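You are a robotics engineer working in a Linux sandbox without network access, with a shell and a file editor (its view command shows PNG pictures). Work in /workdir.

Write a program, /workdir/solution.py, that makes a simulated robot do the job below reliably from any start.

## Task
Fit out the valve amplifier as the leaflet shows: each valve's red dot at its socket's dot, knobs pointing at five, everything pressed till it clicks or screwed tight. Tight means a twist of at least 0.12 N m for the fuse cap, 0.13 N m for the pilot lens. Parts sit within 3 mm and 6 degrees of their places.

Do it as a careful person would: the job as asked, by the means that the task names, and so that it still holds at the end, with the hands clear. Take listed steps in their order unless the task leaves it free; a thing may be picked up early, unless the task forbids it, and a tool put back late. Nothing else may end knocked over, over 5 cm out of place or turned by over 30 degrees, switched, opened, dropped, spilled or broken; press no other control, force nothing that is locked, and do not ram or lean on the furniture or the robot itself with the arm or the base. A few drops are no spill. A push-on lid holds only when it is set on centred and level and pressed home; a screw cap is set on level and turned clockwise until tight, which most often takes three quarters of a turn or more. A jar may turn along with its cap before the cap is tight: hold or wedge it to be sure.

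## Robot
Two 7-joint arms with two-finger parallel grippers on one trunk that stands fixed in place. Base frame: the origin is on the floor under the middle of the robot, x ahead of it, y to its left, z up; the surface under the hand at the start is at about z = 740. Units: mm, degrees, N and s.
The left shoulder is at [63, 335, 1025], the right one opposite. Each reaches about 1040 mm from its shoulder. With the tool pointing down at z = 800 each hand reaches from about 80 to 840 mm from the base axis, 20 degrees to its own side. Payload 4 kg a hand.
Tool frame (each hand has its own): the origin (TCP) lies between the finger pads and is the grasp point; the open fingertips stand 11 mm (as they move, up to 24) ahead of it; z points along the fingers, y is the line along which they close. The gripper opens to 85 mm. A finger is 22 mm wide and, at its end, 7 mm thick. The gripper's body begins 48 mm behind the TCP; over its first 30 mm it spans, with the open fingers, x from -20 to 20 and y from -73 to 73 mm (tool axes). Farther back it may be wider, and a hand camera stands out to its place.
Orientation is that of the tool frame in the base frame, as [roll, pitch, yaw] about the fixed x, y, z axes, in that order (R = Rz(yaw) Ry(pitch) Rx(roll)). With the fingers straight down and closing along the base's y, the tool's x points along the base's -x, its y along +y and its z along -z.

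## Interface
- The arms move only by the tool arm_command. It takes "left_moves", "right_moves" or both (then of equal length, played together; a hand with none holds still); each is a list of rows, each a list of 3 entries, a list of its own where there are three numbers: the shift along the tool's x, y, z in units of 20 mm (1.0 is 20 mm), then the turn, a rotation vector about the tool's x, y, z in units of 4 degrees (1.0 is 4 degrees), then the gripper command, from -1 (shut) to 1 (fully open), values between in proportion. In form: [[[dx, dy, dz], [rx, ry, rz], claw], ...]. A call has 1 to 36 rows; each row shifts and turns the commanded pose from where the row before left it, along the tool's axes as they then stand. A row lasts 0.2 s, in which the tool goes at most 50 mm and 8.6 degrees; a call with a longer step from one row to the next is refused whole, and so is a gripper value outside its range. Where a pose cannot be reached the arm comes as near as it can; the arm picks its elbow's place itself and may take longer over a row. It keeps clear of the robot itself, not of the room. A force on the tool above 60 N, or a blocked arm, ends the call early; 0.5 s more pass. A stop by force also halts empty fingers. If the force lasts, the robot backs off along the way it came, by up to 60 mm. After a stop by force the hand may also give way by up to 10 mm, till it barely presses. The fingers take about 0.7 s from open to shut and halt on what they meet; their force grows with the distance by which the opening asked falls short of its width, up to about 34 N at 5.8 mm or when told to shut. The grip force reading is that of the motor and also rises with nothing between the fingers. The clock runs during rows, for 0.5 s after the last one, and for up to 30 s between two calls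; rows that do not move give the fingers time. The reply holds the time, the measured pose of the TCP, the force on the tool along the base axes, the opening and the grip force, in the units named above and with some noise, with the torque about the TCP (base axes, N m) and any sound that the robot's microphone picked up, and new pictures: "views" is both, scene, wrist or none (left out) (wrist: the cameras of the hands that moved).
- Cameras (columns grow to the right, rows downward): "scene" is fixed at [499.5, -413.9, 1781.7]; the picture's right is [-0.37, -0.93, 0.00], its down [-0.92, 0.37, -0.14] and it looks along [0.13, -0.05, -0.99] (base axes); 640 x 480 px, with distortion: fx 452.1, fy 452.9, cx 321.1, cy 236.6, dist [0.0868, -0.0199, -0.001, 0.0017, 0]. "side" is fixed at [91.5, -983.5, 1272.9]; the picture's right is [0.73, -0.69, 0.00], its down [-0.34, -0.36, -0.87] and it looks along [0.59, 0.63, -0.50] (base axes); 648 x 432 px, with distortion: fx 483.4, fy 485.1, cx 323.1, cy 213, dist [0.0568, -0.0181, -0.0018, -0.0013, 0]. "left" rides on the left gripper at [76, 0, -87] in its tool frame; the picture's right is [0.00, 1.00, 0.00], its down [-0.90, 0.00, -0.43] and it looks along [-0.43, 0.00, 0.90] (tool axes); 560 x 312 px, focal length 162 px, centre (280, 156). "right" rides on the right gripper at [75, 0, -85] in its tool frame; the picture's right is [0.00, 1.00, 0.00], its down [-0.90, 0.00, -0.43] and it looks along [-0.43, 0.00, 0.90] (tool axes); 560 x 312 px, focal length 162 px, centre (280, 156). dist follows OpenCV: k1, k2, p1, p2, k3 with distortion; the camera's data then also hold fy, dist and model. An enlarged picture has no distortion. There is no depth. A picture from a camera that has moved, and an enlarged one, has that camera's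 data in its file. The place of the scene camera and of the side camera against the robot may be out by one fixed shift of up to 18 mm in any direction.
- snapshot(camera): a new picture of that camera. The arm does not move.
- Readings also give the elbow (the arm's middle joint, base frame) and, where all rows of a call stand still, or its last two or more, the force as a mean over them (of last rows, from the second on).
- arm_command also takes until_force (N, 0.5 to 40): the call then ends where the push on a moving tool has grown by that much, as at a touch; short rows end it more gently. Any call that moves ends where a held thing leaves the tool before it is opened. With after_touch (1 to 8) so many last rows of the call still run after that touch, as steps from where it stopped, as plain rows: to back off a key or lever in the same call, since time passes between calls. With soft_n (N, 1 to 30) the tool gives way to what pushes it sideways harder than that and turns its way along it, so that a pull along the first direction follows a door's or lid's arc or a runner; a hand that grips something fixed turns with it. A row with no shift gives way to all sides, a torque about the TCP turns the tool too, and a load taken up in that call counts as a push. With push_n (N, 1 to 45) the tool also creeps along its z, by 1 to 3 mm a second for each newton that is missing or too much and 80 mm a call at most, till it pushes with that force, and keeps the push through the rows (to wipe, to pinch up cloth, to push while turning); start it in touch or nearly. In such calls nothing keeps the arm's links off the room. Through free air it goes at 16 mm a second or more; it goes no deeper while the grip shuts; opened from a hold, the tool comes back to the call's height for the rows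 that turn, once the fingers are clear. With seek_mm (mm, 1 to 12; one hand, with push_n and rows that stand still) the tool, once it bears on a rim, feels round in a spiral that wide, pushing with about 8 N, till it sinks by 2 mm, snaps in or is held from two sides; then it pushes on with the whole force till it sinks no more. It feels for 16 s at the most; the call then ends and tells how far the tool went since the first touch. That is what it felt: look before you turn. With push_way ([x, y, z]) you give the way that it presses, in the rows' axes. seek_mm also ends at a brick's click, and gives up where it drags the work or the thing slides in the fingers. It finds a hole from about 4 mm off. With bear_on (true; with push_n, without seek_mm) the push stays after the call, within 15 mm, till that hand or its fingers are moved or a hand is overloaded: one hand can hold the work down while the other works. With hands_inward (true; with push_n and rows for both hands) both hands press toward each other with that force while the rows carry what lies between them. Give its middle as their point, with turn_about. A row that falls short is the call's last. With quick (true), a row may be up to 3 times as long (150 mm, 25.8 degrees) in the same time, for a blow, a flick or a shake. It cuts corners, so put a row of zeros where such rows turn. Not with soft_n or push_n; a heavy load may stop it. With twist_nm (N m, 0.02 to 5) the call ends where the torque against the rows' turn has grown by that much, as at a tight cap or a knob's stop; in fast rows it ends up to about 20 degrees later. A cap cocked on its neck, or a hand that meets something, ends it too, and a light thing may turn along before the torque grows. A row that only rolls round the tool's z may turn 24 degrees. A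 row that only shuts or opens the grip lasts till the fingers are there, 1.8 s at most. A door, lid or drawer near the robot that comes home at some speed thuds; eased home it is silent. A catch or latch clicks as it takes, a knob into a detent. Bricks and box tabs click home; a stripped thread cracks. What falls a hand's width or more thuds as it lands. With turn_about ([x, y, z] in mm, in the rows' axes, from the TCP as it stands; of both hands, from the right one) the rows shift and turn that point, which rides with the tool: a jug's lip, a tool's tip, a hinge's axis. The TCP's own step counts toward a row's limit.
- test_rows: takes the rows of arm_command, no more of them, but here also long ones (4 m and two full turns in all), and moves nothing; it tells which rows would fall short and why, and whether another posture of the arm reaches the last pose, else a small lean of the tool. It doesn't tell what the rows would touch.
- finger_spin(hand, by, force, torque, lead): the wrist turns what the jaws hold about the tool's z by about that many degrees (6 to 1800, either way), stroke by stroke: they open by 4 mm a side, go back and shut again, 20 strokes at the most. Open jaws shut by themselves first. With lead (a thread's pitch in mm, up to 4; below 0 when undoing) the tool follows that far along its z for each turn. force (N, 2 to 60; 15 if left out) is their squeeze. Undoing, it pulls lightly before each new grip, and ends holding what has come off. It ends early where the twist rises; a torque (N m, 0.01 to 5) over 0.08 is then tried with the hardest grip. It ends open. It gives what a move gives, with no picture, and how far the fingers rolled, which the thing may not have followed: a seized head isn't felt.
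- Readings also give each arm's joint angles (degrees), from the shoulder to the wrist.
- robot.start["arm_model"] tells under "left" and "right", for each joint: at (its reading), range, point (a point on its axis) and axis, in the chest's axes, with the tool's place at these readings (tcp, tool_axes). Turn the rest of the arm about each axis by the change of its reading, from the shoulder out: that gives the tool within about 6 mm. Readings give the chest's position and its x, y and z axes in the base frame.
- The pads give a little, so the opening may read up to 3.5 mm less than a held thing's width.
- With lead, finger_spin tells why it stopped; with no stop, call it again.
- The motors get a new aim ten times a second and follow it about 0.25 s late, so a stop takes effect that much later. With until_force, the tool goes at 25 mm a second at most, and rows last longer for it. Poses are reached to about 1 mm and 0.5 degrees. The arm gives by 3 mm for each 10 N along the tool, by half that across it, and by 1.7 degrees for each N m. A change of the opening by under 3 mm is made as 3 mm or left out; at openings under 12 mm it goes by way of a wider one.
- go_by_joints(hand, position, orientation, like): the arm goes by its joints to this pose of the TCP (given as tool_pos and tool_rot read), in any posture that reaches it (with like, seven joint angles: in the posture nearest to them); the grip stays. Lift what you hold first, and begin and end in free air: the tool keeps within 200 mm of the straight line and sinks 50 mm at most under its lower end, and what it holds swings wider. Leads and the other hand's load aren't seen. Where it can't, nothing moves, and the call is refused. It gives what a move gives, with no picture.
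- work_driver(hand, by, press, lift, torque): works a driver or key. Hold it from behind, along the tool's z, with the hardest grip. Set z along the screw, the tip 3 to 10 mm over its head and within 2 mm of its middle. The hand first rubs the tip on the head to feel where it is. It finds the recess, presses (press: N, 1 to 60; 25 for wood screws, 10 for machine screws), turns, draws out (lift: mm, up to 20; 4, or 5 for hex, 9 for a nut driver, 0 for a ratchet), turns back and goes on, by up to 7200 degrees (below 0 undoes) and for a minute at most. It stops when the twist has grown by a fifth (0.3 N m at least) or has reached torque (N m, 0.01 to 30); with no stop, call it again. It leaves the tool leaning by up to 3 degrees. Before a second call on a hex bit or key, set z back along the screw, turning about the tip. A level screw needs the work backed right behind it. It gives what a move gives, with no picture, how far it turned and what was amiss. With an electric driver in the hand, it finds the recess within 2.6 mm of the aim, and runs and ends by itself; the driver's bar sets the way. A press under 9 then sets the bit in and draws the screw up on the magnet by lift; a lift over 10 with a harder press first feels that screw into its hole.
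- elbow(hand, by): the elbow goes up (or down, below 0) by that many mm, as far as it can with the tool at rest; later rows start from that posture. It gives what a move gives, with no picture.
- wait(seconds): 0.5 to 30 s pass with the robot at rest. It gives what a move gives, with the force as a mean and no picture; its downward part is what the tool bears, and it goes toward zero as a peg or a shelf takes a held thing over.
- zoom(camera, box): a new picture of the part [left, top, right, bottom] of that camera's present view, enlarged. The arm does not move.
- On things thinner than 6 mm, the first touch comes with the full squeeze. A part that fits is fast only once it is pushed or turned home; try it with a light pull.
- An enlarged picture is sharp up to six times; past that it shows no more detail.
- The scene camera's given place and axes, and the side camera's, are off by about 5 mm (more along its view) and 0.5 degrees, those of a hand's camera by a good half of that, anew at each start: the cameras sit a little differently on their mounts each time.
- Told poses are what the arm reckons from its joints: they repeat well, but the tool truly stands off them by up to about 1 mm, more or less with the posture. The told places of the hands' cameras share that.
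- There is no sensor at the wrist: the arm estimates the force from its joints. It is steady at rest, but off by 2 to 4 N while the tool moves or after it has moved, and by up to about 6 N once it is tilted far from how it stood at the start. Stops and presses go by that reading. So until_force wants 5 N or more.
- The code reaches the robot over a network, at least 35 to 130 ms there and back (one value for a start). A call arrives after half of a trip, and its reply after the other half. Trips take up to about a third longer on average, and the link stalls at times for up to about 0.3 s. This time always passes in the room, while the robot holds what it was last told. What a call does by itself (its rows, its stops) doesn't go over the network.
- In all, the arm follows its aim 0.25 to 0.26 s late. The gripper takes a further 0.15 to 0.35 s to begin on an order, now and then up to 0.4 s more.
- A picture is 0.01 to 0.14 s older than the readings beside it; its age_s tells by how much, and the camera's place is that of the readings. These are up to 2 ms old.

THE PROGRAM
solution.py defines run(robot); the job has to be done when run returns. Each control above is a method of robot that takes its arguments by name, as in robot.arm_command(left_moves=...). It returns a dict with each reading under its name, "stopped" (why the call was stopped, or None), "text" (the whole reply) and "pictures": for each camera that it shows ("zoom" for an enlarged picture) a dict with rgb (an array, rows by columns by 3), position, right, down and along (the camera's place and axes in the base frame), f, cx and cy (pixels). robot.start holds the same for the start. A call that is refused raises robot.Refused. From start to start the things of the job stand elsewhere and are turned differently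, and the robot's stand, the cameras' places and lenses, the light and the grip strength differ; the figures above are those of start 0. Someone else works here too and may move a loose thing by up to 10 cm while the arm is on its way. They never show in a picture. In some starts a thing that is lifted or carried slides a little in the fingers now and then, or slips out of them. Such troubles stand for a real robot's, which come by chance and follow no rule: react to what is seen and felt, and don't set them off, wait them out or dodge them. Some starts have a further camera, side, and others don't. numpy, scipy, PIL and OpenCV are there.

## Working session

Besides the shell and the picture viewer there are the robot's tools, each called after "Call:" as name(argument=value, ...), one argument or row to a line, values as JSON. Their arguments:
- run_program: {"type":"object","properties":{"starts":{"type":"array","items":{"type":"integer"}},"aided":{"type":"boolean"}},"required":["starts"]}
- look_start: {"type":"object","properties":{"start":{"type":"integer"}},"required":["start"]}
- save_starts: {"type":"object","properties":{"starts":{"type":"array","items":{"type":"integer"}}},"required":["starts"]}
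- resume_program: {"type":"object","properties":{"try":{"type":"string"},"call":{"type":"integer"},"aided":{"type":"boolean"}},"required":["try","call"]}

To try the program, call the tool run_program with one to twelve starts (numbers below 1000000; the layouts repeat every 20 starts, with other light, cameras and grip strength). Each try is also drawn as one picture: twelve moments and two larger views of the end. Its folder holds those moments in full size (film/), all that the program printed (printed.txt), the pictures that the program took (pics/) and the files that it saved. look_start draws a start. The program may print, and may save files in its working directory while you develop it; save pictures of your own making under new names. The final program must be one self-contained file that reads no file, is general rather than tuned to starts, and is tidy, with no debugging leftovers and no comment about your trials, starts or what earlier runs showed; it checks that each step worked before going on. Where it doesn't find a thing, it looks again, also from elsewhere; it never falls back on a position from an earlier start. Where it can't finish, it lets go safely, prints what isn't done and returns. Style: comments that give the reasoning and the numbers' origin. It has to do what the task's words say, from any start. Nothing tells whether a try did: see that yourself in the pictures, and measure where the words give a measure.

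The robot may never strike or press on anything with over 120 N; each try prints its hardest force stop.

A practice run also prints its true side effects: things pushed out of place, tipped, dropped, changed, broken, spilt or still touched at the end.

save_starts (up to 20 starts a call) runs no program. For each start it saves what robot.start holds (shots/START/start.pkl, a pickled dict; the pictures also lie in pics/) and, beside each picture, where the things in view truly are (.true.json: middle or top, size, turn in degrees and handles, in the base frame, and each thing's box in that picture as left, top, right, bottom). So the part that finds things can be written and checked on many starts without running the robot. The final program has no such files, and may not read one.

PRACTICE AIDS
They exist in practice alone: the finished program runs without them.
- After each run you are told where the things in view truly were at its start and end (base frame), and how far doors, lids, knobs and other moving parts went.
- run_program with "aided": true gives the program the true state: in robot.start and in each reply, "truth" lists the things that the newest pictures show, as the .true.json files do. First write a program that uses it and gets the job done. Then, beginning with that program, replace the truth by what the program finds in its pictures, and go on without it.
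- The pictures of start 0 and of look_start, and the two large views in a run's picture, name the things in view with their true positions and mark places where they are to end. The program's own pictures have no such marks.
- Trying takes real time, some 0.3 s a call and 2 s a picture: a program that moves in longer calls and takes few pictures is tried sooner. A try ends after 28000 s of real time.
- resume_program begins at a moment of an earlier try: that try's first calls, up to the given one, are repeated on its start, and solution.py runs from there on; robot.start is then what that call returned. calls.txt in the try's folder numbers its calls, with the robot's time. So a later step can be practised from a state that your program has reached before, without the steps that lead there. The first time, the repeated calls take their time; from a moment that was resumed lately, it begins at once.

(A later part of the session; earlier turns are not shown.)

```bash
cd /workdir; cat src/80_fitting.py
```

```text
# ---------------------------------------------------------------- the job

# The leaflet's steps 2 to 8. The middle valves come last: the fingers need least room there.
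STEPS = [(RECTIFIER, OCTAL_SOCKETS[0]), (POWER, OCTAL_SOCKETS[2]), (POWER, OCTAL_SOCKETS[1]),
         *[(PREAMP, p) for p in NOVAL_SOCKETS], *[(CAN, p) for p in NOVAL_SOCKETS],
         (BULB, PILOT_HOLDER), (FUSE, FUSE_HOLDER), (LENS, PILOT_HOLDER), (CAP, FUSE_HOLDER),
         *[(KNOB, p) for p in SHAFTS], *[(RAIL, p) for p in RAIL_PLACES]]
PATIENCE = 6000  # s; the job takes about a third of that


class Fitter(Mover):
    def home_of(self, shape, place):
        """The sockets' dots are toward the front; a knob's five is toward the rear."""
        chassis = self.bench.chassis
        return upright(shape, chassis.at(vec(*place, HANDLING[shape].home)), chassis.yaw + 180 * bool(shape.dot))

    def plan(self, home):
        """The next move toward fitting a part: a function and its arguments."""
        strays = [part for part in self.bench.parts(*KIT) if covers(self.bench.chassis, part.middle[None])[0]]
        if strays:
            cost, hold = self.easiest_hold(strays[0], self.relief(strays[0]))
            return self.make_room(strays[:1], (cost, self.restage, strays[0], hold))
        if home.shape is RAIL:
            return self.plan_rail(home)
        shape, holds, moves = home.shape, top_holds(home.shape), []
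        seat_costs = holds.rate(home, self.arm, self.relief())[0]
        above = home.at(holds.positions) + UP * (HANDLING[shape].entry + SLIDE)  # where it comes down from
        seat_costs[~self.arm.reaches(above, home.axes @ holds.axes, 0.5)] = np.inf
        if HANDLING[shape].ending == "tight":
            seat_costs[holds.axes[..., 2, 2] > -0.999] = np.inf
        if shape.turned and not shape.dot:
            seat_costs = seat_costs.min(0)
        for part in self.bench.parts(shape):
            if part.standing:
                costs, openings = holds.rate(part, self.arm, self.relief(part))
                cost, hold = holds.best(costs + seat_costs, openings)
                moves.append((cost, self.install, part, hold, home))
            cost, hold = self.easiest_hold(part, self.relief(part))
            moves.append((cost + 12, self.restage, part, hold))
        cost, *move = min(moves, key=lambda m: m[0])
        return move if cost < 30 else self.make_room(self.bench.parts(shape), (cost - 12, *move))

    def plan_rail(self, home):
        """The stand slides a little when a rail is drawn, so the rails are looked at afresh."""
        holds, moves = rail_holds(), []
        either_way = [home.moved(0, turn(UP, a)) for a in (0, 180)]
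        seat_costs = np.minimum(*[holds.rate(rail, self.arm, self.relief())[0][:, :1] for rail in either_way])
        for old in self.bench.parts(RAIL):
            rail = self.verify(old)
            if not rail:
                raise Trouble("a guard rail is no longer where it was", old)
            costs, openings = holds.rate(rail, self.arm, self.relief(rail))
            moves.append((*holds.best(costs + seat_costs, openings), rail))
        cost, hold, rail = min(moves, key=lambda m: m[0], default=(np.inf, None, None))
        if not np.isfinite(cost):
            raise Trouble("the fingers can't get at a guard rail")
        return self.install, rail, hold, home

    def draw_rail(self, rail):
        """Out of the stand's 16 mm holes, the bar settles between the pads: the legs swing in line
        with the fingers, but for the last 0.8 degrees."""
        arm = self.arm
        arm.go(arm.aim[0] + 30 * UP, step=5)
        foot = self.carried().foot
        roll = angles_of(self.hold.axes)[2]
        swing = turn(self.hold.axes.T @ level(angles_of(self.hold.axes)[0]), roll - np.clip(roll, -0.8, 0.8))
        bar = self.held.at(UP * 136)
        self.held = Thing(RAIL, bar + swing @ (self.held.foot - bar), swing @ self.held.axes)
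        # The swing has taken the legs toward the ledge behind.
        swung = (self.carried().foot - foot) * [1, 1, 0]
        arm.go(arm.aim[0] - 1.3 * swung, step=10)
        for stand in self.bench.parts(STAND):
            # Legs that lean toward the stand's middle can jam in their holes under its weight.
            if swung @ (stand.foot - rail.foot) > 0 and self.lifts(stand, rail):
                self.shed(stand, rail, min(5 * abs(roll), 32))

    def lifts(self, stand, rail):
        """Whether the stand matches a picture best where it would hang on the held rail. Left on the
        bench, it may have slid along with the legs' swing."""
        now, swing = self.carried(), unit((stand.foot - rail.foot) * [1, 1, 0])
        hanging = Thing(STAND, now.at(rail.local(stand.foot)), now.axes @ rail.axes.T @ stand.axes)
        views = [self.arm.picture(hanging.middle, 220)]
        found, *left = (fit(t, views, step=4) for t in (hanging, *[stand.moved(swing * d) for d in (0, 12, 24)]))
        # The true reading leads by 0.2 or more; a needless setting down does less harm than a missed one.
        return distance(found, hanging) < 15 and found.score > max(LEAST_SCORE, *[t.score - 0.1 for t in left])

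    def shed(self, stand, rail, nearer):
        """Sets the stand down with the legs upright, and draws the rail again. For that the hand has
        to come nearer, by 5 mm for each degree that it leant, as far as there is room for the stand."""
        arm, relief = self.arm, self.relief(*self.bench.parts(STAND, RAIL))
        inward = level(azimuth_of(arm.shoulder - rail.foot))
        shifts = np.outer(np.linspace(nearer, 0, 17), inward)
        free = relief.under(stand.at(STAND.hull) + shifts[:, None], 3).max(1) < relief.level + 1
        shift = shifts[free.argmax() if free.any() else -1]
        position, axes = tool_for(self.held, rail.foot + shift, rail.axes)
        arm.follow([(position + 30 * UP, axes)], 5)
        arm.feel(position - 5 * UP)
        arm.go(position + 30 * UP, axes, 5)
        if self.lifts(stand.moved(shift), rail.moved(shift)):
            arm.feel(position - 5 * UP)
            self.let_go(self.hold.opening)
            raise Trouble("the guard rail sticks in its stand", stand, *self.bench.parts(RAIL))
        for thing in self.bench.parts(STAND, RAIL):
            self.bench.replace(thing, thing.moved(shift))
        arm.go(arm.aim[0] + 35 * inward, step=10)  # at full stretch the hand could not rise any farther

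    def prospect(self, part, before, after):
        """What it would cost to take the part, once a thing has been shifted. If there is no hold yet, the
        less of the bench round it is taken up by holders and chassis, or by the rails' side, the better."""
        bench = self.bench
        if before is part:
            # It may not line up as planned, and may get back to a place that has proved bad.
            unturned = Thing(part.shape, part.foot + after.middle - part.middle, part.axes)
            poses, things = [after, unturned], bench.things(part)
            if any(distance(after, dead_end) < 12 for dead_end in self.dead_ends):
                return 70
        else:
            poses, things = [part], [after, *bench.things(part, before)]
        relief = Relief(bench.level, things, bench.clutter)
        around = poses[0].middle + np.insert(grid(*[np.arange(-60, 61, 10)] * 2), 2, 0, 1)
        taken = np.any([covers(t, around) for t in things if t.shape not in KIT], 0)
        taken |= bench.chassis.local(around)[:, 0] > 0
        return min(max(self.easiest_hold(pose, relief)[0] for pose in poses), 40 + 30 * taken.mean())

    def make_room(self, parts, fallback):
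        """Shifts one of the parts, if none has a good hold; or else a holder beside it, or takes a
        neighbour out of its way."""
        moves = [fallback]
        for part in parts if fallback[0] > 18 else []:
            for stroke in sorted(self.strokes(part), key=lambda s: s.cost):
                moves.append((stroke.cost + self.prospect(part, part, stroke.after), self.nudge, part, stroke))
                if moves[-1][0] < 16:
                    break
            self.dead_ends.append(part)
        if min(m[0] for m in moves) > 25:
            for part, holder in itertools.product(parts, self.bench.parts(*HOLDERS)):
                for stroke in self.strokes(holder) if covers(holder, part.middle[None], 45)[0] else []:
                    if not covers(stroke.after, part.middle[None], 30)[0]:
                        cost = stroke.cost + self.prospect(part, holder, stroke.after)
                        moves.append((cost, self.nudge, holder, stroke))
            for part, other in itertools.product(parts, self.bench.parts(*KIT)):
                near = np.linalg.norm((other.middle - part.middle)[:2]) < 110
                if near and other is not part and other.shape not in (RAIL, FUSE):
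                    cost, hold = self.easiest_hold(other, self.relief(other))
                    cost += min(self.easiest_hold(part, self.relief(part, other))[0], 60)
                    moves.append((cost, self.restage, other, hold))
        cost, *move = min(moves, key=lambda m: m[0])
        if not np.isfinite(cost):
            raise Trouble(f"the fingers can't get at the {parts[0].shape.name}", *map(knocked, parts))
        return move

    def install(self, part, hold, home):
        arm, how = self.arm, HANDLING[part.shape]
        self.grasp(part, hold)
        if part.shape is RAIL:
            self.draw_rail(part)
        same_every = 180 if part.shape is RAIL else 15 if part.shape.turned and not part.shape.dot else 360
        attitudes = np.array([turn(UP, a) @ home.axes for a in range(0, 360, same_every)])
        positions, axes = tool_for(self.held, home.foot, attitudes)
        costs, openings = rate_poses(positions, axes, hold.width, arm, self.relief())
        above = positions + UP * (how.entry + SLIDE)
        i = np.where(arm.reaches(above, axes, 0.2), costs, np.inf).argmin()
        self.travel(above[i], axes[i])
        self.insert(positions[i], axes[i], how)
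        self.bench.fitted.append(home)
        opening = openings[i] or hold.opening
        self.let_go(opening)
        self.set_right(home)
        if how.ending == "tight":
            self.screw(home, axes[i], opening)
        return True

    def insert(self, position, axes, how):
        """Takes the held part from above its place to its home. The holes leave about 0.6 mm of play,
        so a part often lands on the rim. It feels for its hole lightly: a firm push there would tilt it."""
        arm, name = self.arm, self.held.shape.name
        arm.clicked = False
        if arm.follow([(position + UP * (how.entry + 4), axes)], 5, until_force=8):
            arm.feel(position - 3 * UP)
        elif self.held.shape not in (RAIL, FUSE):  # those two would not stand on the bench to be taken afresh
            raise Trouble(f"the {name} touches too early, so it has slid in the fingers")
        if self.held.shape is RAIL:
            self.probe(position, axes)
        for reach in (2, 4):
            if arm.position[2] > position[2] + how.loose + 2 and not arm.clicked:
                arm.press(8, seek_mm=reach)
                self.ease_off(position, axes)
        if how.ending == "tight":
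            return  # it rests on its thread
        if arm.position[2] > position[2] + how.loose + 5.5:
            raise Trouble(f"the {name} does not find its hole")
        for options in ({"soft_n": 2}, {"seek_mm": 2}, {}):
            if not arm.clicked:
                arm.press(how.push, **options)
                self.ease_off(position, axes)
            if arm.clicked or how.ending == "depth":
                return
        raise Trouble(f"the {name} does not click home")

    def probe(self, position, axes):
        """Finds a rail's holes. Dragged, its long legs would stick and swing, so it is lifted and set
        down again and again, each time at the likeliest spot not yet tried. One degree of swing
        about the bar is 2.4 mm at the tips, so the doubt is mostly across the rail."""
        arm, rim = self.arm, self.arm.position[2]
        spots = np.insert(grid(np.arange(-5, 5.1, 0.4), np.arange(-10, 10.1, 0.4)), 2, 0, 1)
        chance = (1 + np.sum((spots / [1, 2, 1]) ** 2, 1)) ** -1.5
        spots = position + spots @ self.bench.chassis.axes.T
        for _ in range(90):
            if arm.position[2] < max(rim - 5, position[2] + 15):  # on the plate it is 19.5 mm short of home
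                return arm.feel(position - 3 * UP)
            chance *= 1 - 0.9 * np.exp(-np.sum((spots - arm.position)[:, :2] ** 2, 1) ** 2)
            spot = vec(*spots[chance.argmax(), :2], rim)
            arm.follow([(vec(*arm.position[:2], rim + 4), axes), (spot + 4 * UP, axes)], 5)
            arm.feel(spot - 8 * UP)
        raise Trouble("the guard rail does not find its holes")

    def ease_off(self, position, axes):
        """Takes the push off (the arm gives 3 mm for 10 N), and the sideways drift that came with it."""
        arm = self.arm
        arm.go(vec(*position[:2], arm.position[2] + 0.3 * max(arm.force[2] - 4, 0)), axes, 3)

    def screw(self, home, axes, opening):
        """Turns the part that rests on its thread to 0.2 N m, half as much again as the task asks. The
        fingertips stay 6 mm higher than they set it down: the knuckles have to pass over the transformer."""
        arm, how = self.arm, HANDLING[home.shape]
        position = home.top + UP * (fingertip(how.width) - how.depths[0] + 6)
        for _ in range(4):
            arm.grip(opening)
            self.travel(position + 20 * UP, axes)
            if arm.follow([(position, axes)], 5, until_force=8):
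                arm.read(self.robot.finger_spin(hand="right", by=1260, force=15, torque=0.2, lead=1))
                arm.aim = arm.position, arm.axes
            tight = "rose to the torque" in arm.stopped and np.linalg.norm((arm.position - position)[:2]) < 3
            self.rise()
            if np.linalg.norm(self.set_right(home).top - home.top) < 3 and tight:  # a cocked one feels tight too
                return
        self.bench.fitted.remove(home)
        raise Trouble(f"the {home.shape.name} did not come tight", knocked(home.moved(0)))

    def inspect(self, home):
        """The fitted part as a close picture shows it, or None. Its foot can only be in its place, so a
        shift of its top is a lean."""
        self.arm.opening = 85
        shape, chassis = home.shape, self.bench.chassis
        if shape.dot:
            socket_dot = min(chassis.at(SOCKET_DOTS), key=lambda dot: np.linalg.norm(dot - home.at(vec(25, 0, 0))))
            found = seated(home, socket_dot, self.close_look(home, home.yaw + vec(0, 15, -15)))
            if found:
                return found
        views = [self.close_look(home)]
        others = [chassis] + [t for t in self.bench.fitted if not covers(home, t.foot[None])[0]]
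        sways = vec(0, 8, -8) if shape is RAIL else vec(0)  # loose in its holes, a rail's bar can lean so far
        found = max((fit(home.moved(sway * home.axes[:, 1]), views, others) for sway in sways), key=lambda t: t.score)
        limit = 12 if shape in (LENS, CAP) else 8 + sways.max()  # not yet screwed, those two can lean by 25 degrees
        if found.score < LEAST_SCORE - 0.15 or np.linalg.norm(found.foot - home.foot) > limit:
            return None
        if shape.dot:
            return with_dot(found, views, others)
        lean = (found.foot - home.foot) / shape.length * (shape.length > 50)
        leaning = Rotation.from_rotvec(np.cross(UP, lean)).as_matrix()
        return Thing(shape, found.foot - lean * shape.length, leaning @ found.axes)

    def set_right(self, home):
        """Turns and straightens a fitted part till it is within half of what the task allows: 3 degrees,
        and 1.5 mm at its middle. Returns it as last seen."""
        for _ in range(6):
            found = self.inspect(home)
            if not found:
                self.bench.fitted.remove(home)
                raise Trouble(f"the {home.shape.name} is not in its place", knocked(home.moved(0)))
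            turned = np.degrees(Rotation.from_matrix(found.axes @ home.axes.T).magnitude())
            if home.shape in (BULB, FUSE, LENS, CAP) or turned < 3 and np.linalg.norm(found.top - home.top) < 3:
                break
            holds = top_holds(home.shape)
            costs, openings = holds.rate(found, self.arm, self.relief(home))
            cost, hold = holds.best(costs + holds.rate(home, self.arm, self.relief(home))[0], openings)
            if not np.isfinite(cost):
                break
            self.grasp(found, hold)
            self.arm.go(*tool_for(self.held, home.foot, home.axes), 1)
            self.let_go(hold.opening)
        return found

    def fit_part(self, home):
        """Makes move after move till the part is home. A hitch is put right before the next move; two
        whole searches that find no such part end the attempt."""
        trouble, searches = None, 0
        for _ in range(16):
            if self.arm.clock > PATIENCE:
                break
            try:
                if trouble:
                    self.recover(trouble)
                trouble = None
                while not self.bench.parts(home.shape) and searches < 2:
                    if searches:  # a wrong find may have claimed its place, so the stock is taken anew
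                        self.bench.loose = [t for t in self.bench.loose if t.upset or t.shape in HOLDERS]
                    searches += 1
                    self.look_again([], [home.shape])
                if not self.bench.parts(home.shape):
                    break
                move, *arguments = self.plan(home)
                if move(*arguments):
                    return
            except Trouble as new_trouble:
                trouble = new_trouble
        undone = "fitted" if self.bench.parts(home.shape) else "found"
        raise trouble or Trouble(f"no {home.shape.name} could be {undone}")

    def recover(self, trouble):
        """Puts down what is still held; if that doesn't settle where everything is, looks again."""
        arm, lost = self.arm, list(trouble.lost)
        try:
            if self.held and grips(arm.width, self.hold):
                return self.put_down()
        except Trouble as next_trouble:
            lost += next_trouble.lost
        if self.held:
            lost.append(knocked(self.carried()))
            self.let_go(arm.width + 7)
        self.rise()
        # With nothing lost, the plan has failed for what is known of the parts in the way: it is measured anew.
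        self.look_again(lost or [t for t in self.bench.parts(*KIT) if t.upset])

    def retire(self):
        """Puts down what is still held and lifts the hand clear."""
        try:
            if self.held:
                self.recover(Trouble("a part is still in the hand"))
            self.travel(self.arm.nimble + 50 * UP, attitude(-20, 10))
        except Trouble as trouble:
            print(f"The hand stays where it is: {trouble}.")
```

```bash
cd /workdir; sed -n 530,552p runs/077_start340/calls.txt | cut -c1-220; cat t41.py; cat runs/077_start340/printed.txt | tail -30 | cut -c1-200; awk '$2>=532 && $2<=548' runs/077_start340/log.txt | cut -c1-250
```

```text
530 1282.2 s arm_command
531 1287.2 s arm_command
532 1287.3 s zoom
533 1290.0 s arm_command
534 1293.8 s arm_command
535 1295.0 s arm_command
536 1295.0 s zoom
537 1297.0 s arm_command
538 1298.3 s arm_command
539 1302.8 s arm_command
540 1304.8 s arm_command
541 1307.8 s arm_command
542 1309.8 s arm_command
543 1311.0 s arm_command
544 1312.2 s arm_command
545 1314.1 s arm_command
546 1314.1 s zoom
547 1316.5 s arm_command
548 1316.6 s zoom
549 1322.2 s arm_command
550 1323.4 s arm_command
551 1323.5 s zoom
552 1326.4 s arm_command
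Stopped: no fuse cap could be found. Not fitted: fuse cap, knob, knob, knob, guard rail, guard rail.
1162 532 < inspect pilot lens [ 677.8 -391.   810.4] yaw-0.0 s0.00
1162 532 < install True
1162 532 > fit_part fuse cap [ 727.7 -391.1  806.4] yaw-0.0 s0.00
1165 532 > install fuse cap [ 521.7 -744.7  749.7] yaw0.0 s1.66 ([ 0.  0. 34.], A[-45.   0.   0.], 19.50, 39.50) fuse cap [ 727.7 -391.1  806.4] yaw-0.0 s0.00
1165 532 > grasp fuse cap [ 521.7 -744.7  749.7] yaw0.0 s1.66 ([ 0.  0. 34.], A[-45.   0.   0.], 19.50, 39.50)
1169 537       arm_co {'until_force': 8} [ 520.5 -744.3  773.5] F [-0.2  1.1 -0.2] w 39.6 []
1173 540       arm_co {'until_force': 8} [ 726.1 -390.5  852.7] F [1.8 1.8 0.9] w 19.6 []
1175 541       arm_co {'until_force': 6.0} [ 726.5 -390.4  834. ] F [ 1.7  0.4 -0.7] w 19.6 ['stopped in row 12 (right hand): the force on the tool changed by as much as was asked; the commanded pose now ']
1177 544 > inspect fuse cap [ 727.7 -391.1  806.4] yaw-0.0 s0.00
1178 546 ! install the fuse cap is not in its place
1178 546 > recover the fuse cap is not in its place
1178 546 > look_again (fuse cap [ 727.7 -391.1  806.4] yaw-0.0 s0.00)
1180 548 STOCK missing {'fuse cap': 1}
1183 548 > examine fuse cap [ 711.  -391.   803.2] yaw0.0 s0.00cat: t41.py: No such file or directory
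```

View /workdir/runs/077_start340/film.png

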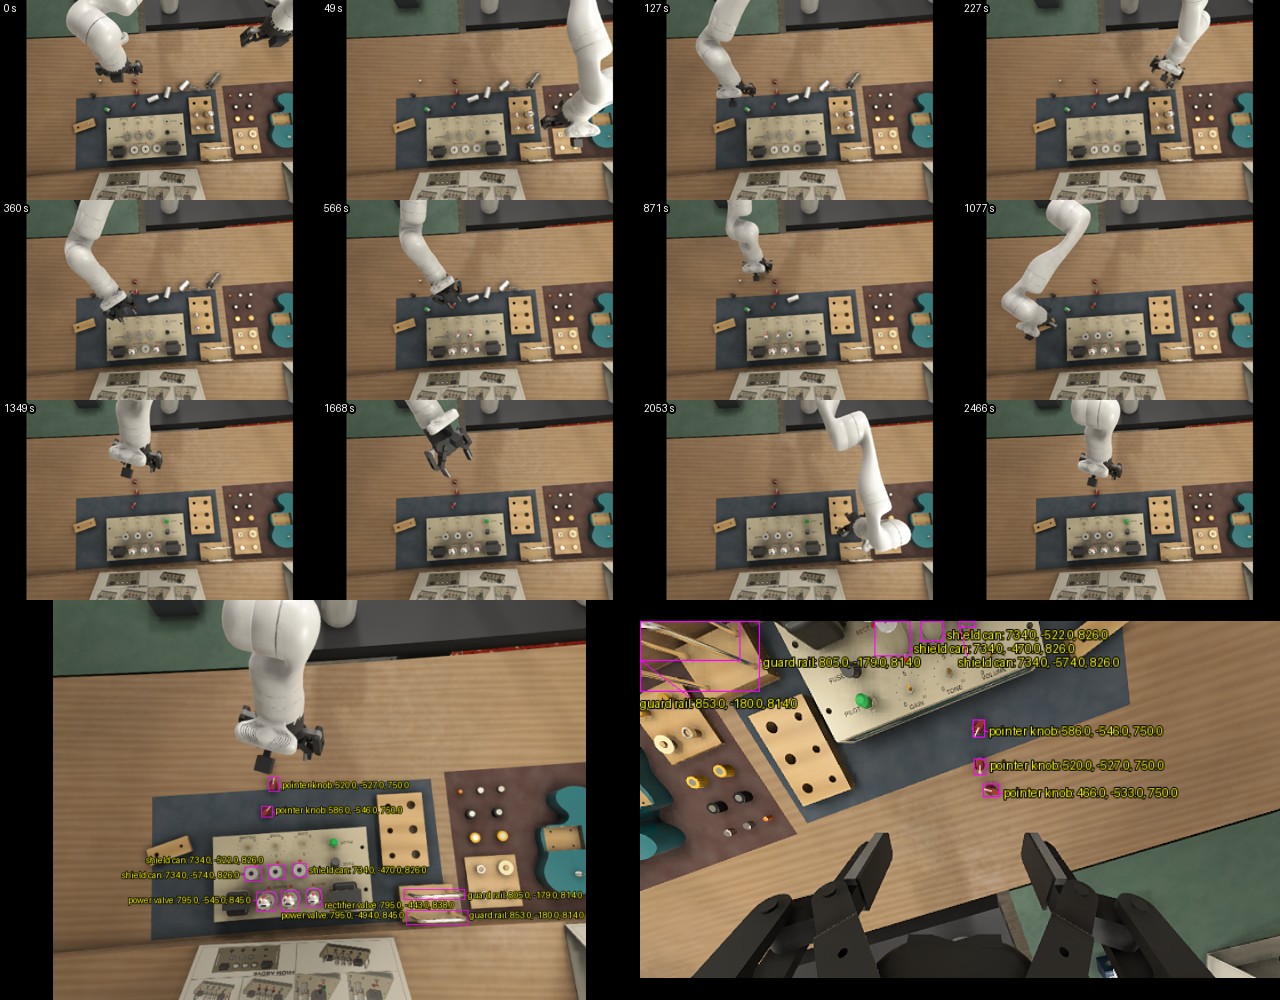

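```bash
cd /workdir/dev; cat t41.py; cat kit.py; cd ..; cat src/60_looking.py
```

```text
from t31 import *
def pics(run,a,b,cam):
    Z=zooms(run); return [Picture(raw(Z[k]),cam) for k in sorted(Z) if a<=k<=b]
def tile(ps,c,size,n=200):
    out=[]
    for p in ps:
        u=p.pixels(c); k=p.f/((c-p.eye)@p.axes[:,2])*size/n; M=np.array([[k,0,u[0]-k*n/2],[0,k,u[1]-k*n/2]])
        out.append(cv2.warpAffine(p.rgb,M,(n,n),flags=cv2.WARP_INVERSE_MAP|cv2.INTER_CUBIC)[:,:,::-1])
    return out
def save(ims,w=6):
    ims=list(ims)
    while len(ims)%w: ims.append(0*ims[0])
    cv2.imwrite('/workdir/v/a.png',np.vstack([np.hstack(ims[i:i+w]) for i in range(0,len(ims),w)]))
def cam_of(run): return ck(run+'/ck_*.pkl')
if __name__=='__main__':
    J=ck('041_start197/ck_160.pkl'); P=pics('041_start197',171,177,J.arm.camera); B=J.bench
    for s in BIG_VALVES:
        t=upright(s,vec(420,-570.5,B.level)); print(s.name,[round(fit(t,[p]).score,2) for p in P])
    ims=tile(P,vec(420,-570.5,790),130)
    ims+=tile(pics('041_start197',1315,1350,J.arm.camera)[-4:],vec(697,-476,797),70)
    J=cam_of('041_start192'); ims+=tile(pics('041_start192',543,563,J.arm.camera)[-4:],vec(445,-545,750),40)+tile(pics('041_start192',580,598,J.arm.camera)[-2:],vec(446,-544,750),40)
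    J=cam_of('041_start196'); ims+=tile(pics('041_start196',982,1003,J.arm.camera)[-4:],vec(446,-567,750),40)+tile(pics('041_start196',890,910,J.arm.camera)[-4:-2],vec(446,-569,750),40)
    save(ims)
from data import load,mont
import pickle,time,sys
from prog import *
np.set_printoptions(precision=2,suppress=True,linewidth=200)
cal=pickle.load(open('/workdir/dev/cal.pkl','rb'))
BYNAME={'rectifier valve':RECTIFIER,'power valve':POWER,'preamp valve':PREAMP,'shield can':CAN,'pilot bulb':BULB,'fuse':FUSE,'pilot lens':LENS,'fuse cap':CAP,'pointer knob':KNOB}
def setup(i):
    L,T=load(i); cam=Camera(); cam.error=cal[i][:6]; ch=Thing(CHASSIS,cal[i][6:9],turn(UP,cal[i][9]))
    P=[Picture(p,cam) for p in L]
    for p,d in zip(P,L): p.tag=d['tag']; p.thing=d.get('thing')
    pts=ch.at(np.c_[grid(np.arange(-90,20,6),np.arange(-170,170,6)),np.zeros(19*57)]); c=[]
    for p in P[:12]:
        uv=p.pixels(pts[p.holds(pts)]).round().astype(int); c.append(p.rgb[uv[:,1],uv[:,0]])
    cam.neutral=(np.median(np.concatenate(c),0)+3)*np.exp([-.05,0,.145])
    return P,T,ch
def overlay(p,things,k=2,others=()):
    im=cv2.resize(p.rgb[:,:,::-1],None,fx=k,fy=k,interpolation=cv2.INTER_CUBIC)
    for t in things:
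        s=Sight(t,p,[o for o in others if o is not t])
        for u in (p.pixels(t.at(s.edges[:,:3]))+.5)*k-.5: cv2.circle(im,tuple((u*16).astype(int)),12,(0,255,0),-1,cv2.LINE_AA,4)
    return im
def cropped(p,t,n=220,others=(),marg=1.25):
    c=p.pixels(t.middle); k=p.f/((t.middle-p.eye)@p.axes[:,2])*max(t.shape.size,14)*marg*2/n
    M=np.array([[k,0,c[0]-k*n/2],[0,k,c[1]-k*n/2]])
    im=cv2.warpAffine(p.rgb,M,(n,n),flags=cv2.WARP_INVERSE_MAP|cv2.INTER_CUBIC)[:,:,::-1].copy()
    s=Sight(t,p,others)
    for u in (p.pixels(t.at(s.edges[:,:3]))-M[:,2])/k: cv2.circle(im,tuple(map(int,u*16)),8,(0,255,0),-1,cv2.LINE_AA,4)
    cv2.putText(im,'%s %.2f'%(t.shape.name[:8],t.score),(2,12),0,.45,(0,255,255),1)
    return im
def wire(im,p,t,k=1,col=(0,255,0),solids=None):
    for s in (solids or t.shape.solids):
        c=t.at(s.corners); n=len(c)//2
        for i in range(n):
            for a,b in ((i,(i+1)%n),(n+i,n+(i+1)%n))+(((i,n+i),) if n<9 else ()):
                if min((c[a]-p.eye)@p.axes[:,2],(c[b]-p.eye)@p.axes[:,2])<5: continue
                u=((p.pixels(c[[a,b]])+.5)*k-.5)*16
                if np.abs(u).max()<1e6: cv2.line(im,tuple(map(int,u[0])),tuple(map(int,u[1])),col,1,cv2.LINE_AA,4)
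    return im
def big(p,k): return cv2.resize(p.rgb[:,:,::-1],None,fx=k,fy=k,interpolation=cv2.INTER_CUBIC)
DROOP={RECTIFIER:3.5,POWER:2,PREAMP:1}
def lying0(sh,xy,az,z=740):
    R=turn(UP,az)@turn([0,1,0],90+DROOP.get(sh,0)); return Thing(sh,vec(*xy,z+sh.radius-(0.5 if sh in(POWER,RECTIFIER) else 0))-R[:,2]*sh.length/2,R)
def from_truth(t,p,bench):
    sh=BYNAME[t['name']]; c=vec(*t['centre'])+[-.5,-.7,0]
    if t['tilt']>45: H=[lying0(sh,c[:2],a,bench) for a in ((t['yaw']+90,t['yaw']-90) if 'valve' in sh.name else range(0,360,15))]
    else: H=[Thing(sh,vec(*c[:2],t['foot_top_z'][0]-740+bench+(1 if 'valve' in sh.name else 0)),turn(UP,t['yaw']+(90 if sh is KNOB else -90)))]
    H=sorted(H,key=lambda h:-Sight(h,p,()).scores(h.foot[None],h.axes[None],1.5)[0])[:2]
    return max([fit(h,[p],step=1) for h in H],key=lambda f:f.score)
def sweep_of(run):
    L=pickle.load(open(f'/workdir/runs/{run}/log.pkl','rb')); err,neu,foot,yaw=L.pop(); cam=Camera(); cam.error=err; cam.neutral=neu
    return [Picture(d,cam,Thing(fingers(round(d['w'])),d['tp'],d['tR'])) for d in L], upright(CHASSIS,foot,yaw)
def compare(B,T):
    out=[]; used=set()
    for t in T:
        n=t['name'].replace('glass fuse','fuse')
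        if n not in BYNAME: continue
        c=vec(*t['centre']); m=[x for x in B.parts(BYNAME[n]) if np.linalg.norm(x.middle-c)<(10 if 'lens' in n else 5)]
        if not m: out.append('MISS %s %s t%d'%(n,t['centre'],t['tilt']))
        else:
            used.add(id(m[0]))
            if m[0].score<0.75: out.append('low %s %.2f'%(n,m[0].score))
    for x in B.parts(*KIT):
        if id(x) not in used and any(BYNAME.get(t['name'].replace('glass fuse','fuse')) is x.shape for t in T): out.append('EXTRA %s %s %s %.2f'%(x.shape.name,x.middle.round(),x.standing,x.score))
    out+=['none:'+s.name for s in {**HOLDERS,**KIT} if B.missing(s)]
    return out
import glob,json,os
def raw_pics(run):
    out=[]
    for f in sorted(glob.glob(f'/workdir/runs/{run}/pics/*_zoom.json')):
        d=json.load(open(f)); d['rgb']=cv2.imread(f[:-4]+'png')[:,:,::-1].copy(); out.append(d)
    return out
SWEEPS={int(r.split('start')[-1])%20:os.path.basename(r) for r in glob.glob('/workdir/runs/02[012]_start*')}
def sweep_of(run,n=17):
    run=SWEEPS.get(run,run); cam=Camera(); P=[Picture(d,cam) for d in raw_pics(run)[:n]]
    for p in P:
        R=p.told_axes@np.array([[0,-.902,-.431],[1,0,0],[0,-.431,.902]]).T; p.hand=Thing(fingers(85),p.told_eye-R@vec(75,0,-85),R)
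    return P,calibrate(chassis_in(P[:12],740),P,cam)
ALL={s.name:s for s in [*HOLDERS,*KIT,RAIL]}
def bench(i):
    L,cl,foot,yaw=pickle.load(open(f'/workdir/dev/bench{i}.pkl','rb')); B=Bench(upright(CHASSIS,foot,yaw)); B.clutter=cl
    B.loose=[Thing(ALL[n],f,a) for n,f,a,s in L]; return B
class FakeRobot:
    def __init__(s,i=0): s.start=pickle.load(open(f'/workdir/shots/{i}/start.pkl','rb'))
import prog as _p
def ck(path):
    g=vars(_p); src=open('/workdir/exp/dev.py').read()
    if 'restore' not in g: exec(src,g)
    return g['restore'](glob.glob('/workdir/runs/'+path)[0])
# ---------------------------------------------------------------- getting about and looking


def red_dots(picture):
    """The middles of the small round red patches, in pixels."""
    r, g = np.float32(picture.rgb.transpose(2, 0, 1)[:2])
    count, labels, boxes, _ = cv2.connectedComponentsWithStats(np.uint8((r - g > 0.3 * (r + g + 10)) & (r > 90)))
    found = []
    for i in range(1, count):
        x, y, w, h, area = boxes[i]
        if area >= max(12, 0.6 * w * h) and min(x, y) > 3 and x + w < r.shape[1] - 3 and y + h < r.shape[0] - 3:
            near = np.s_[y - 3:y + h + 3, x - 3:x + w + 3]
            redness, inside = (r - g)[near], labels[near] == i
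            weight = ramp(redness, np.median(redness[~inside]), np.percentile(redness[inside], 70))
            row, column = ndimage.center_of_mass(weight * ndimage.binary_dilation(inside, iterations=2))
            found.append(vec(column + x - 3, row + y - 3))
    return np.array(found).reshape(-1, 2)


def seated(home, socket_dot, picture):
    """The fitted valve as a picture from the front shows it, or None. The socket holds its foot, so
    its two dots, measured against the socket's, give its turn and its lean to within a degree."""
    shape, pixels = home.shape, red_dots(picture)
    glass = np.linalg.norm(shape.solids[-1].corners[0, :2])
    dots = np.array([(shape.dot[0] + 1, 0, shape.dot[1]), (0.8 * glass, 0, shape.length - 0.13 * glass)])
    offs = np.array([min(picture.on_level(pixels, point[2]) - point, key=np.linalg.norm, default=99 * UP)
                     for point in (socket_dot, *home.at(dots))])
    if np.linalg.norm(offs, axis=1).max() > 9:
        return None

    def posed(turning):
        return Thing(shape, home.foot, Rotation.from_rotvec(turning).as_matrix() @ home.axes)

    rays = unit(home.at(dots) + offs[1:] - offs[0] - picture.eye)
    return posed(least_squares(lambda x: np.cross(posed(x).at(dots) - picture.eye, rays).ravel(), np.zeros(3)).x)


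def chassis_in(pictures, level_z):
    """The chassis, from the pattern of the six red dots at its sockets; None if no picture has it."""
    best, least = None, 6 * 4.0
    for picture in pictures:
        dots = picture.on_level(red_dots(picture), level_z + PLATE)
        for first, third in itertools.permutations(dots, 2):
            guess = upright(CHASSIS, 0 * UP, azimuth_of(first - third) - 90)
            guess.foot = (first + third) / 2 - guess.at(SOCKET_DOTS[1])
            misfit = np.linalg.norm(guess.at(SOCKET_DOTS)[:, None] - dots, axis=-1).min(1).sum()
            if misfit < least and abs(guess.yaw) < 90:  # the pattern is the same from behind
                best, least = guess, misfit
    return best


def calibrate(chassis, pictures, camera):
    """Finds the chassis' place and the camera's error together, from the dots seen from all round."""
    seen = []
    for picture in pictures:
        pixels = red_dots(picture)
        off = np.linalg.norm(picture.on_level(pixels, chassis.foot[2])[:, None] - chassis.at(SOCKET_DOTS), axis=-1)
        if (off.min(1) < 16).any():
            seen.append((picture, pixels[off.min(1) < 16], off.argmin(1)[off.min(1) < 16]))

    def misses(x):
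        dots = upright(CHASSIS, x[6:9], x[9]).at(SOCKET_DOTS)
        for picture in pictures:
            picture.correct(x[:6])
        return np.concatenate([(p.on_level(pixels, x[8]) - dots[which])[:, :2].ravel() for p, pixels, which in seen])

    result = least_squares(misses, np.r_[camera.error, chassis.foot, chassis.yaw], loss="soft_l1", f_scale=0.3)
    if len(seen) < 4 or np.median(np.abs(misses(result.x))) > 1:
        raise Trouble("the sockets' dots don't agree between the pictures")
    camera.error, chassis = result.x[:6], upright(CHASSIS, result.x[6:9], result.x[9])
    # The plate is the colour reference: a warm grey, with 5 % more red and 14 % less blue than green.
    plate = chassis.at(np.insert(grid(np.arange(-90, 20, 6), np.arange(-170, 170, 6)), 2, 0, 1))
    colours = [p.rgb[tuple(np.int32(p.pixels(plate[p.shows(plate)])).T[::-1])] for p, _, _ in seen]
    camera.neutral = (np.median(np.concatenate(colours), 0) + 3) * np.exp([-0.05, 0, 0.145])
    return chassis


class Scout:
    """Moves the hand about above the bench and keeps the knowledge of the bench up to date."""

    def __init__(self, robot):
        self.robot, self.arm = robot, Arm(robot)
        self.bench, self.reliefs = None, {}
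        self.held = self.hold = self.taken = None  # the part in the tool's frame, the hold, the part as it was found
        self.shifted = set()  # the shapes that have been pushed
        self.dead_ends = []  # parts as they lay where they could not be taken

    def relief(self, *but):
        if not self.bench:
            return Relief(740)  # the level that the robot is told
        key = (*self.bench.things(*but), self.bench.clutter.tobytes())
        if key not in self.reliefs:
            self.reliefs = dict(list(self.reliefs.items())[-3:])
            self.reliefs[key] = Relief(self.bench.level, key[:-1], self.bench.clutter)
        return self.reliefs[key]

    def route(self, start, end, points, relief):
        """Poses that lead from above one pose to above the other, 22 mm clear of everything. To keep
        within its joints the hand may turn either way round, tilt early or late, and draw in toward
        the robot at either end before it turns."""
        begin, finish = np.r_[start[0], angles_of(start[1])], np.r_[end[0], angles_of(end[1])]
        short = wrap(finish[3] - begin[3])
        pulls = sorted(grid((0, 120, 240), (0, 120, 240), (0, 35, -35)), key=lambda p: np.abs(p).sum())
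        swings = short, short - np.sign(short) * 360
        for (first, last, veer), swing, power in itertools.product(pulls, swings, (1, 3, 1 / 3)):
            finish[3] = begin[3] + swing
            inner = [pose + np.r_[pull * level(azimuth_of(self.arm.shoulder - pose[:3]) + veer), 0, 0, 0]
                     for pose, pull in ((begin, first), (finish, last))]
            stops, rows = [begin, *inner, finish], [begin]
            for a, b in zip(stops, stops[1:]):
                steps = max(np.linalg.norm((b - a)[:3]) / 30, np.abs(b - a)[3:].sum() / 7)
                t = np.linspace(0, 1, int(np.ceil(steps)) + 1)[1:, None]
                rows += list(a + (b - a) * t ** vec(1, 1, 1, 1, power, power))
            positions, axes = np.array(rows)[:, :3], attitude(*np.array(rows).T[3:])
            low = positions[:, 2] + (points @ axes[:, 2].T).min(0) - relief.level - 25  # above a stray lying part
            z = positions[:, 2] + np.maximum(0, 22 - np.minimum(relief.gaps(points, positions, axes, 10), low))
            z = ndimage.maximum_filter1d(z, 3)
            positions[:, 2] = np.minimum(np.maximum.accumulate(z), np.maximum.accumulate(z[::-1])[::-1])
            last_joint = self.arm.wrist_joints(positions, axes)[3]
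            if self.arm.reaches(positions, axes, 0)[1:].all() and (np.abs(np.diff(last_joint)) < 90).all():
                return list(zip(positions, axes))
        return None

    def outline(self):
        """Points on the hand and on what it holds, in the tool's frame."""
        if self.held:
            return np.r_[hand_points(self.arm.width), self.held.at(self.held.shape.hull[::3])]
        return hand_points(self.arm.width, self.arm.opening)

    def rise(self):
        """Lifts the hand till its load is clear, or till its empty fingers are free to open and shut."""
        (position, axes), points = self.arm.aim, self.outline() if self.held else hand_points(0, 28, 56, 85)
        gap = self.relief().gaps(points, position[None], axes[None], 3)[0]
        if gap < 4:
            self.arm.go(position + UP * (6 - gap), step=20)

    def cross(self, position, axes):
        """Goes to above the pose, by way of the middle of the arm's range if need be; tells whether it got there."""
        arm, relief, points = self.arm, self.relief(), self.outline()
        poses = self.route(arm.aim, (position, axes), points, relief)
        if not poses:
            middle = arm.nimble, attitude(-20, 10)
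            legs = self.route(arm.aim, middle, points, relief), self.route(middle, (position, axes), points, relief)
            if not all(legs):
                raise Trouble("the arm has no way there")
            poses = legs[0] + legs[1]
        arm.traverse(poses)
        if not arm.is_at(*poses[-1]) and np.linalg.norm(arm.position - poses[-1][0]) < 20:
            arm.traverse(poses[-1:])
        return arm.is_at(*poses[-1])

    def travel(self, position, axes):
        """Straight up, across, and straight down to the pose."""
        if self.arm.twisted or not self.cross(position, axes):
            self.arm.untwist()
            if not self.cross(position, axes):
                raise Trouble("the arm does not get there")
        if np.linalg.norm(self.arm.aim[0] - position) > 1:
            self.arm.go(position, axes, 25)

    def look(self, point, across, *offsets, heading=0, pitch=15):
        """A picture of the point, with the camera at about the first of these offsets from it that
        can be had. Higher up, and nearer to the robot or farther from it, will do where the arm must."""
        arm = self.arm
        inward = -level(azimuth_of(point - arm.shoulder))
        # The columns: which offset, its scale, a shift toward the robot, the hand's heading and its pitch.
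        choices = grid(range(len(offsets)), (1, 1.2, 1.5), (0, 40, -40, 90, -90, 160), range(-180, 180, 30),
                       (-10, 5, 15, 25, 35, 45))
        eyes = point + np.array(offsets)[choices[:, 0].astype(int)] * choices[:, 1:2] + inward * choices[:, 2:3]
        known = {tuple(a): attitude(*a) for a in np.unique(choices[:, 3:], axis=0)}
        axes = np.array([known[tuple(a)] for a in choices[:, 3:]])
        positions = eyes - axes @ arm.eye
        seen = np.einsum("ni,nij->nj", unit(point - eyes), axes) @ arm.eye_axes
        # The fingers begin 12 degrees below the picture's middle.
        good = arm.reaches(positions, axes) & (seen[:, 1] < 0.03) & (seen[:, 2] > 0.85)
        cost = np.abs(choices[:, :3]) @ [1, 3, 0.03]
        cost += np.abs(wrap(choices[:, 3] - heading)) / (150 if heading == 0 else 30)
        cost += np.abs(choices[:, 4] - pitch) / (40 if pitch == 15 else 10)
        for i in sorted(np.flatnonzero(good), key=lambda i: cost[i]):
            if self.relief().gaps(self.outline(), positions[i:i + 1], axes[i:i + 1], 10)[0] > 22:
                self.travel(positions[i], axes[i])
                return arm.picture(point, across)
        raise Trouble("the camera can't get there")

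    def overviews(self, points):
        """Pictures of the bench from 360 mm above those of the points that the arm can get to."""
        self.arm.opening, pictures = 85, []
        for point in points:
            with contextlib.suppress(Trouble):
                pictures.append(self.look(point, 300, 360 * UP))
        return pictures

    def sweep(self, shift=0.0):
        """Twelve pictures that cover the right arm's part of the bench."""
        z = self.bench.level if self.bench else 740
        return self.overviews([vec(x + shift, y + shift, z) for x, way in ((430, 1), (600, -1), (770, 1))
                               for y in (-830, -600, -370, -140)[::way]])

    def find_chassis(self):
        for shift in (0, -50, 40):
            pictures = self.sweep(shift)
            chassis = chassis_in(pictures, 740)
            if chassis:
                break
        else:
            raise Trouble("the chassis is not to be seen")
        self.bench, middle = Bench(chassis), chassis.at(SOCKET_DOTS.mean(0))
        # Turning the hand shows the camera's sideways error, tilting it the error in depth.
        close = [self.look(middle, 150, vec(*offset), heading=heading, pitch=pitch) for heading, pitch, offset in (
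            (60, 15, (0, 20, 240)), (-90, 15, (0, -20, 240)), (0, 15, (0, 0, 175)), (0, 45, (-100, 0, 200)),
            (30, 45, (-80, -50, 200)), (0, -10, (55, 0, 200)), (180, 15, (-30, 0, 220)))]
        self.bench = Bench(calibrate(chassis, pictures + close, self.arm.camera))
        return pictures

    def close_look(self, thing, azimuths=(), border=0):
        """A close picture from straight above, or at a slant from the first azimuth with a clear view."""
        points = thing.at(UP * np.linspace(0.2, 1, 5)[:, None] * thing.shape.length)
        offsets = [level(a) * 140 + UP * (150 + thing.shape.length * thing.standing / 2) for a in azimuths]
        offsets.sort(key=lambda o: sum(t.hides(points, thing.middle + o).sum() for t in self.bench.things(thing)))
        above = UP * (190 + thing.shape.length * thing.standing / 2)
        return self.look(thing.middle, max(2.4 * thing.shape.size + border, 80), *offsets or [above])

    def side_looks(self, thing, sides, border=0):
        """A close picture from each side (a choice of azimuths) that the arm can get to."""
        pictures = []
        for azimuths in sides:
            with contextlib.suppress(Trouble):
                pictures.append(self.close_look(thing, azimuths, border))
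        return pictures

    def examine(self, part):
        """What close pictures make of a part: None if it isn't there. From above alone, the green
        half of a lying lens would pass for a standing one."""
        self.arm.opening = 85
        found = self.study(part) if part.upset or part.shape is LENS and not part.checked else self.measure(part)
        if found:
            if self.end_for_end(found, part):
                found.foot, found.axes = found.top, found.axes * [1, -1, -1]
            found.checked, found.upset = True, part.upset and not found.standing
        return found

    def end_for_end(self, found, part):
        """Whether a new reading of the part has its ends mixed up. The fuse's are alike and keep the
        names that they had; those of a can or the cap have to be looked at."""
        if found.shape is FUSE:
            return found.axes[:, 2] @ part.axes[:, 2] < -0.5
        if found.shape in (CAN, CAP) and abs(found.axes[2, 2]) < 0.5:
            sides = azimuth_of(found.axes[:, 2]) + vec(0, 180)[:, None]
        else:
            sides = [vec(180, 120, -120, 60, -60)] if found.shape is CAP and part.upset else []
        return sum(top_likeness(found, view) for view in self.side_looks(found, sides)) < 0

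    def measure(self, part):
        """The place of a part that stands or lies about where it is thought to, and a standing valve's turn."""
        views, others, way = [self.close_look(part)], self.bench.things(part), azimuth_of(part.axes[:, 2])
        if part.shape.dot and part.standing:
            way = (with_dot(self.bench.recognise(part, views), views, others) or part).yaw
            views.append(self.close_look(part, way + vec(0, 20, -20, 180, 40, -40, 150, -150)))
        elif part.shape.dot:
            views.append(self.close_look(part, way + vec(90, -90, 45, -45, 135, -135)))
        found = self.bench.recognise(part, views)
        score = found.score
        if score < LEAST_SCORE:
            return None
        if found.shape.dot and found.standing:
            rough, fine = with_dot(found, views, others), with_dot(centred(found, views[1]), views[1:], others)
            if not rough:
                return None
            head_on = fine and abs(unit((views[1].eye - found.middle)[:2]) @ rough.axes[:2, 0]) > 0.75
            found = upright(found.shape, found.foot, (fine if head_on else rough).yaw)
        found.score = score
        return found

    def study(self, part):
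        """The pose of an upset part, from above and from three sides. Its score is its prominence."""
        bench, sides = self.bench, vec(180, 60, -60)[:, None] + vec(0, 25, -25, 50, -50)
        views = [self.close_look(part, border=60), *self.side_looks(part, sides, 60)]
        found = bench.make_out(part, views)
        if found:
            found.score = prominence(found, views, bench.things(part, bench.ledge))
        return found if found and found.score > 0.25 else None

    def verify(self, part):
        """Lists what close pictures make of the part in its stead, and returns that."""
        found = self.examine(part)
        self.bench.replace(part, found)
        return self.verify(found) if found and part.upset and found.shape.dot and found.standing else found

    def take_stock(self, pictures, widely=False, upset=False):
        """Finds what is missing in the pictures and checks each find from close by. A wrong find
        may have stood in the way of a right one, so the search is then made anew."""
        bench = self.bench
        for _ in range(8):
            bench.loose = [t for t in bench.loose if t.checked or t.shape not in KIT]
            bench.search(pictures, widely)
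            for part in [t for t in bench.parts(*KIT) if not t.checked]:
                part.upset = upset and part.shape is not RAIL
                found = self.verify(part)
                if not found:
                    bench.mistaken.append(part)
                elif found.shape is not part.shape:
                    rivals = [t for t in bench.parts(found.shape) if t.checked]
                    if len(rivals) + sum(t.shape is found.shape for t in bench.fitted) > KIT[found.shape]:
                        bench.mistaken.append(part)
                        bench.replace(min(rivals, key=lambda t: t.score))
                if not found or found.shape is not part.shape:
                    break
            else:
                break
        bench.loose, bench.mistaken = [t for t in bench.loose if t.checked or t.shape not in KIT], []
        bench.map_clutter(pictures)

    def find_fallen(self, shape, pictures, near):
        """Looks for a missing part wherever something new has appeared, and lists the best match."""
        best = None
        for guess in self.bench.novelties(shape, pictures, near)[:4]:
            guess.upset = True
            found = self.examine(guess)
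            if found and found.shape is shape and not any(overlap(found, t) for t in self.bench.parts(*KIT)):
                best = max(best or found, found, key=lambda t: t.score)
                if best.score > 0.6:
                    break
        if best:
            self.bench.loose.append(best)
            if shape.dot and best.standing:
                self.verify(best)
            self.bench.map_clutter(pictures)

    def look_again(self, lost, wanted=()):
        """Brings the knowledge of the bench up to date, till the lost things and all parts of the
        wanted shapes are found: first round the lost things, then everywhere, then from other places."""
        bench, upset = self.bench, any(thing.upset for thing in lost)
        unknown = {shape: bench.missing(shape) - sum(t.shape is shape and t not in bench.loose for t in lost)
                   for shape in {**HOLDERS, **KIT}}
        unknown.update(dict.fromkeys(wanted, 0))
        for shift, widely in ((None, False), (0, False), (-60, True)):
            pictures = self.overviews([bench.ground(t.middle[None])[0] for t in lost])
            pictures += [] if shift is None else self.sweep(shift)
            for thing in [*lost, *bench.gone(pictures)]:
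                bench.replace(thing)
            if pictures:
                self.take_stock(pictures, widely, upset or widely)
                for shape in SMALL_PARTS if upset or shift is not None else []:
                    for _ in range(bench.missing(shape) - unknown[shape]):
                        self.find_fallen(shape, pictures, lost[0].middle if lost else bench.chassis.foot)
                if all(bench.missing(shape) <= count for shape, count in unknown.items()):
                    return

    def survey(self):
        """Finds the chassis and the kit. A part that isn't found would be in the way unseen, so it is
        looked for at once."""
        self.take_stock(self.find_chassis())
        wanted = [shape for shape in KIT if self.bench.missing(shape)]
        if wanted:
            self.look_again([], wanted)
```

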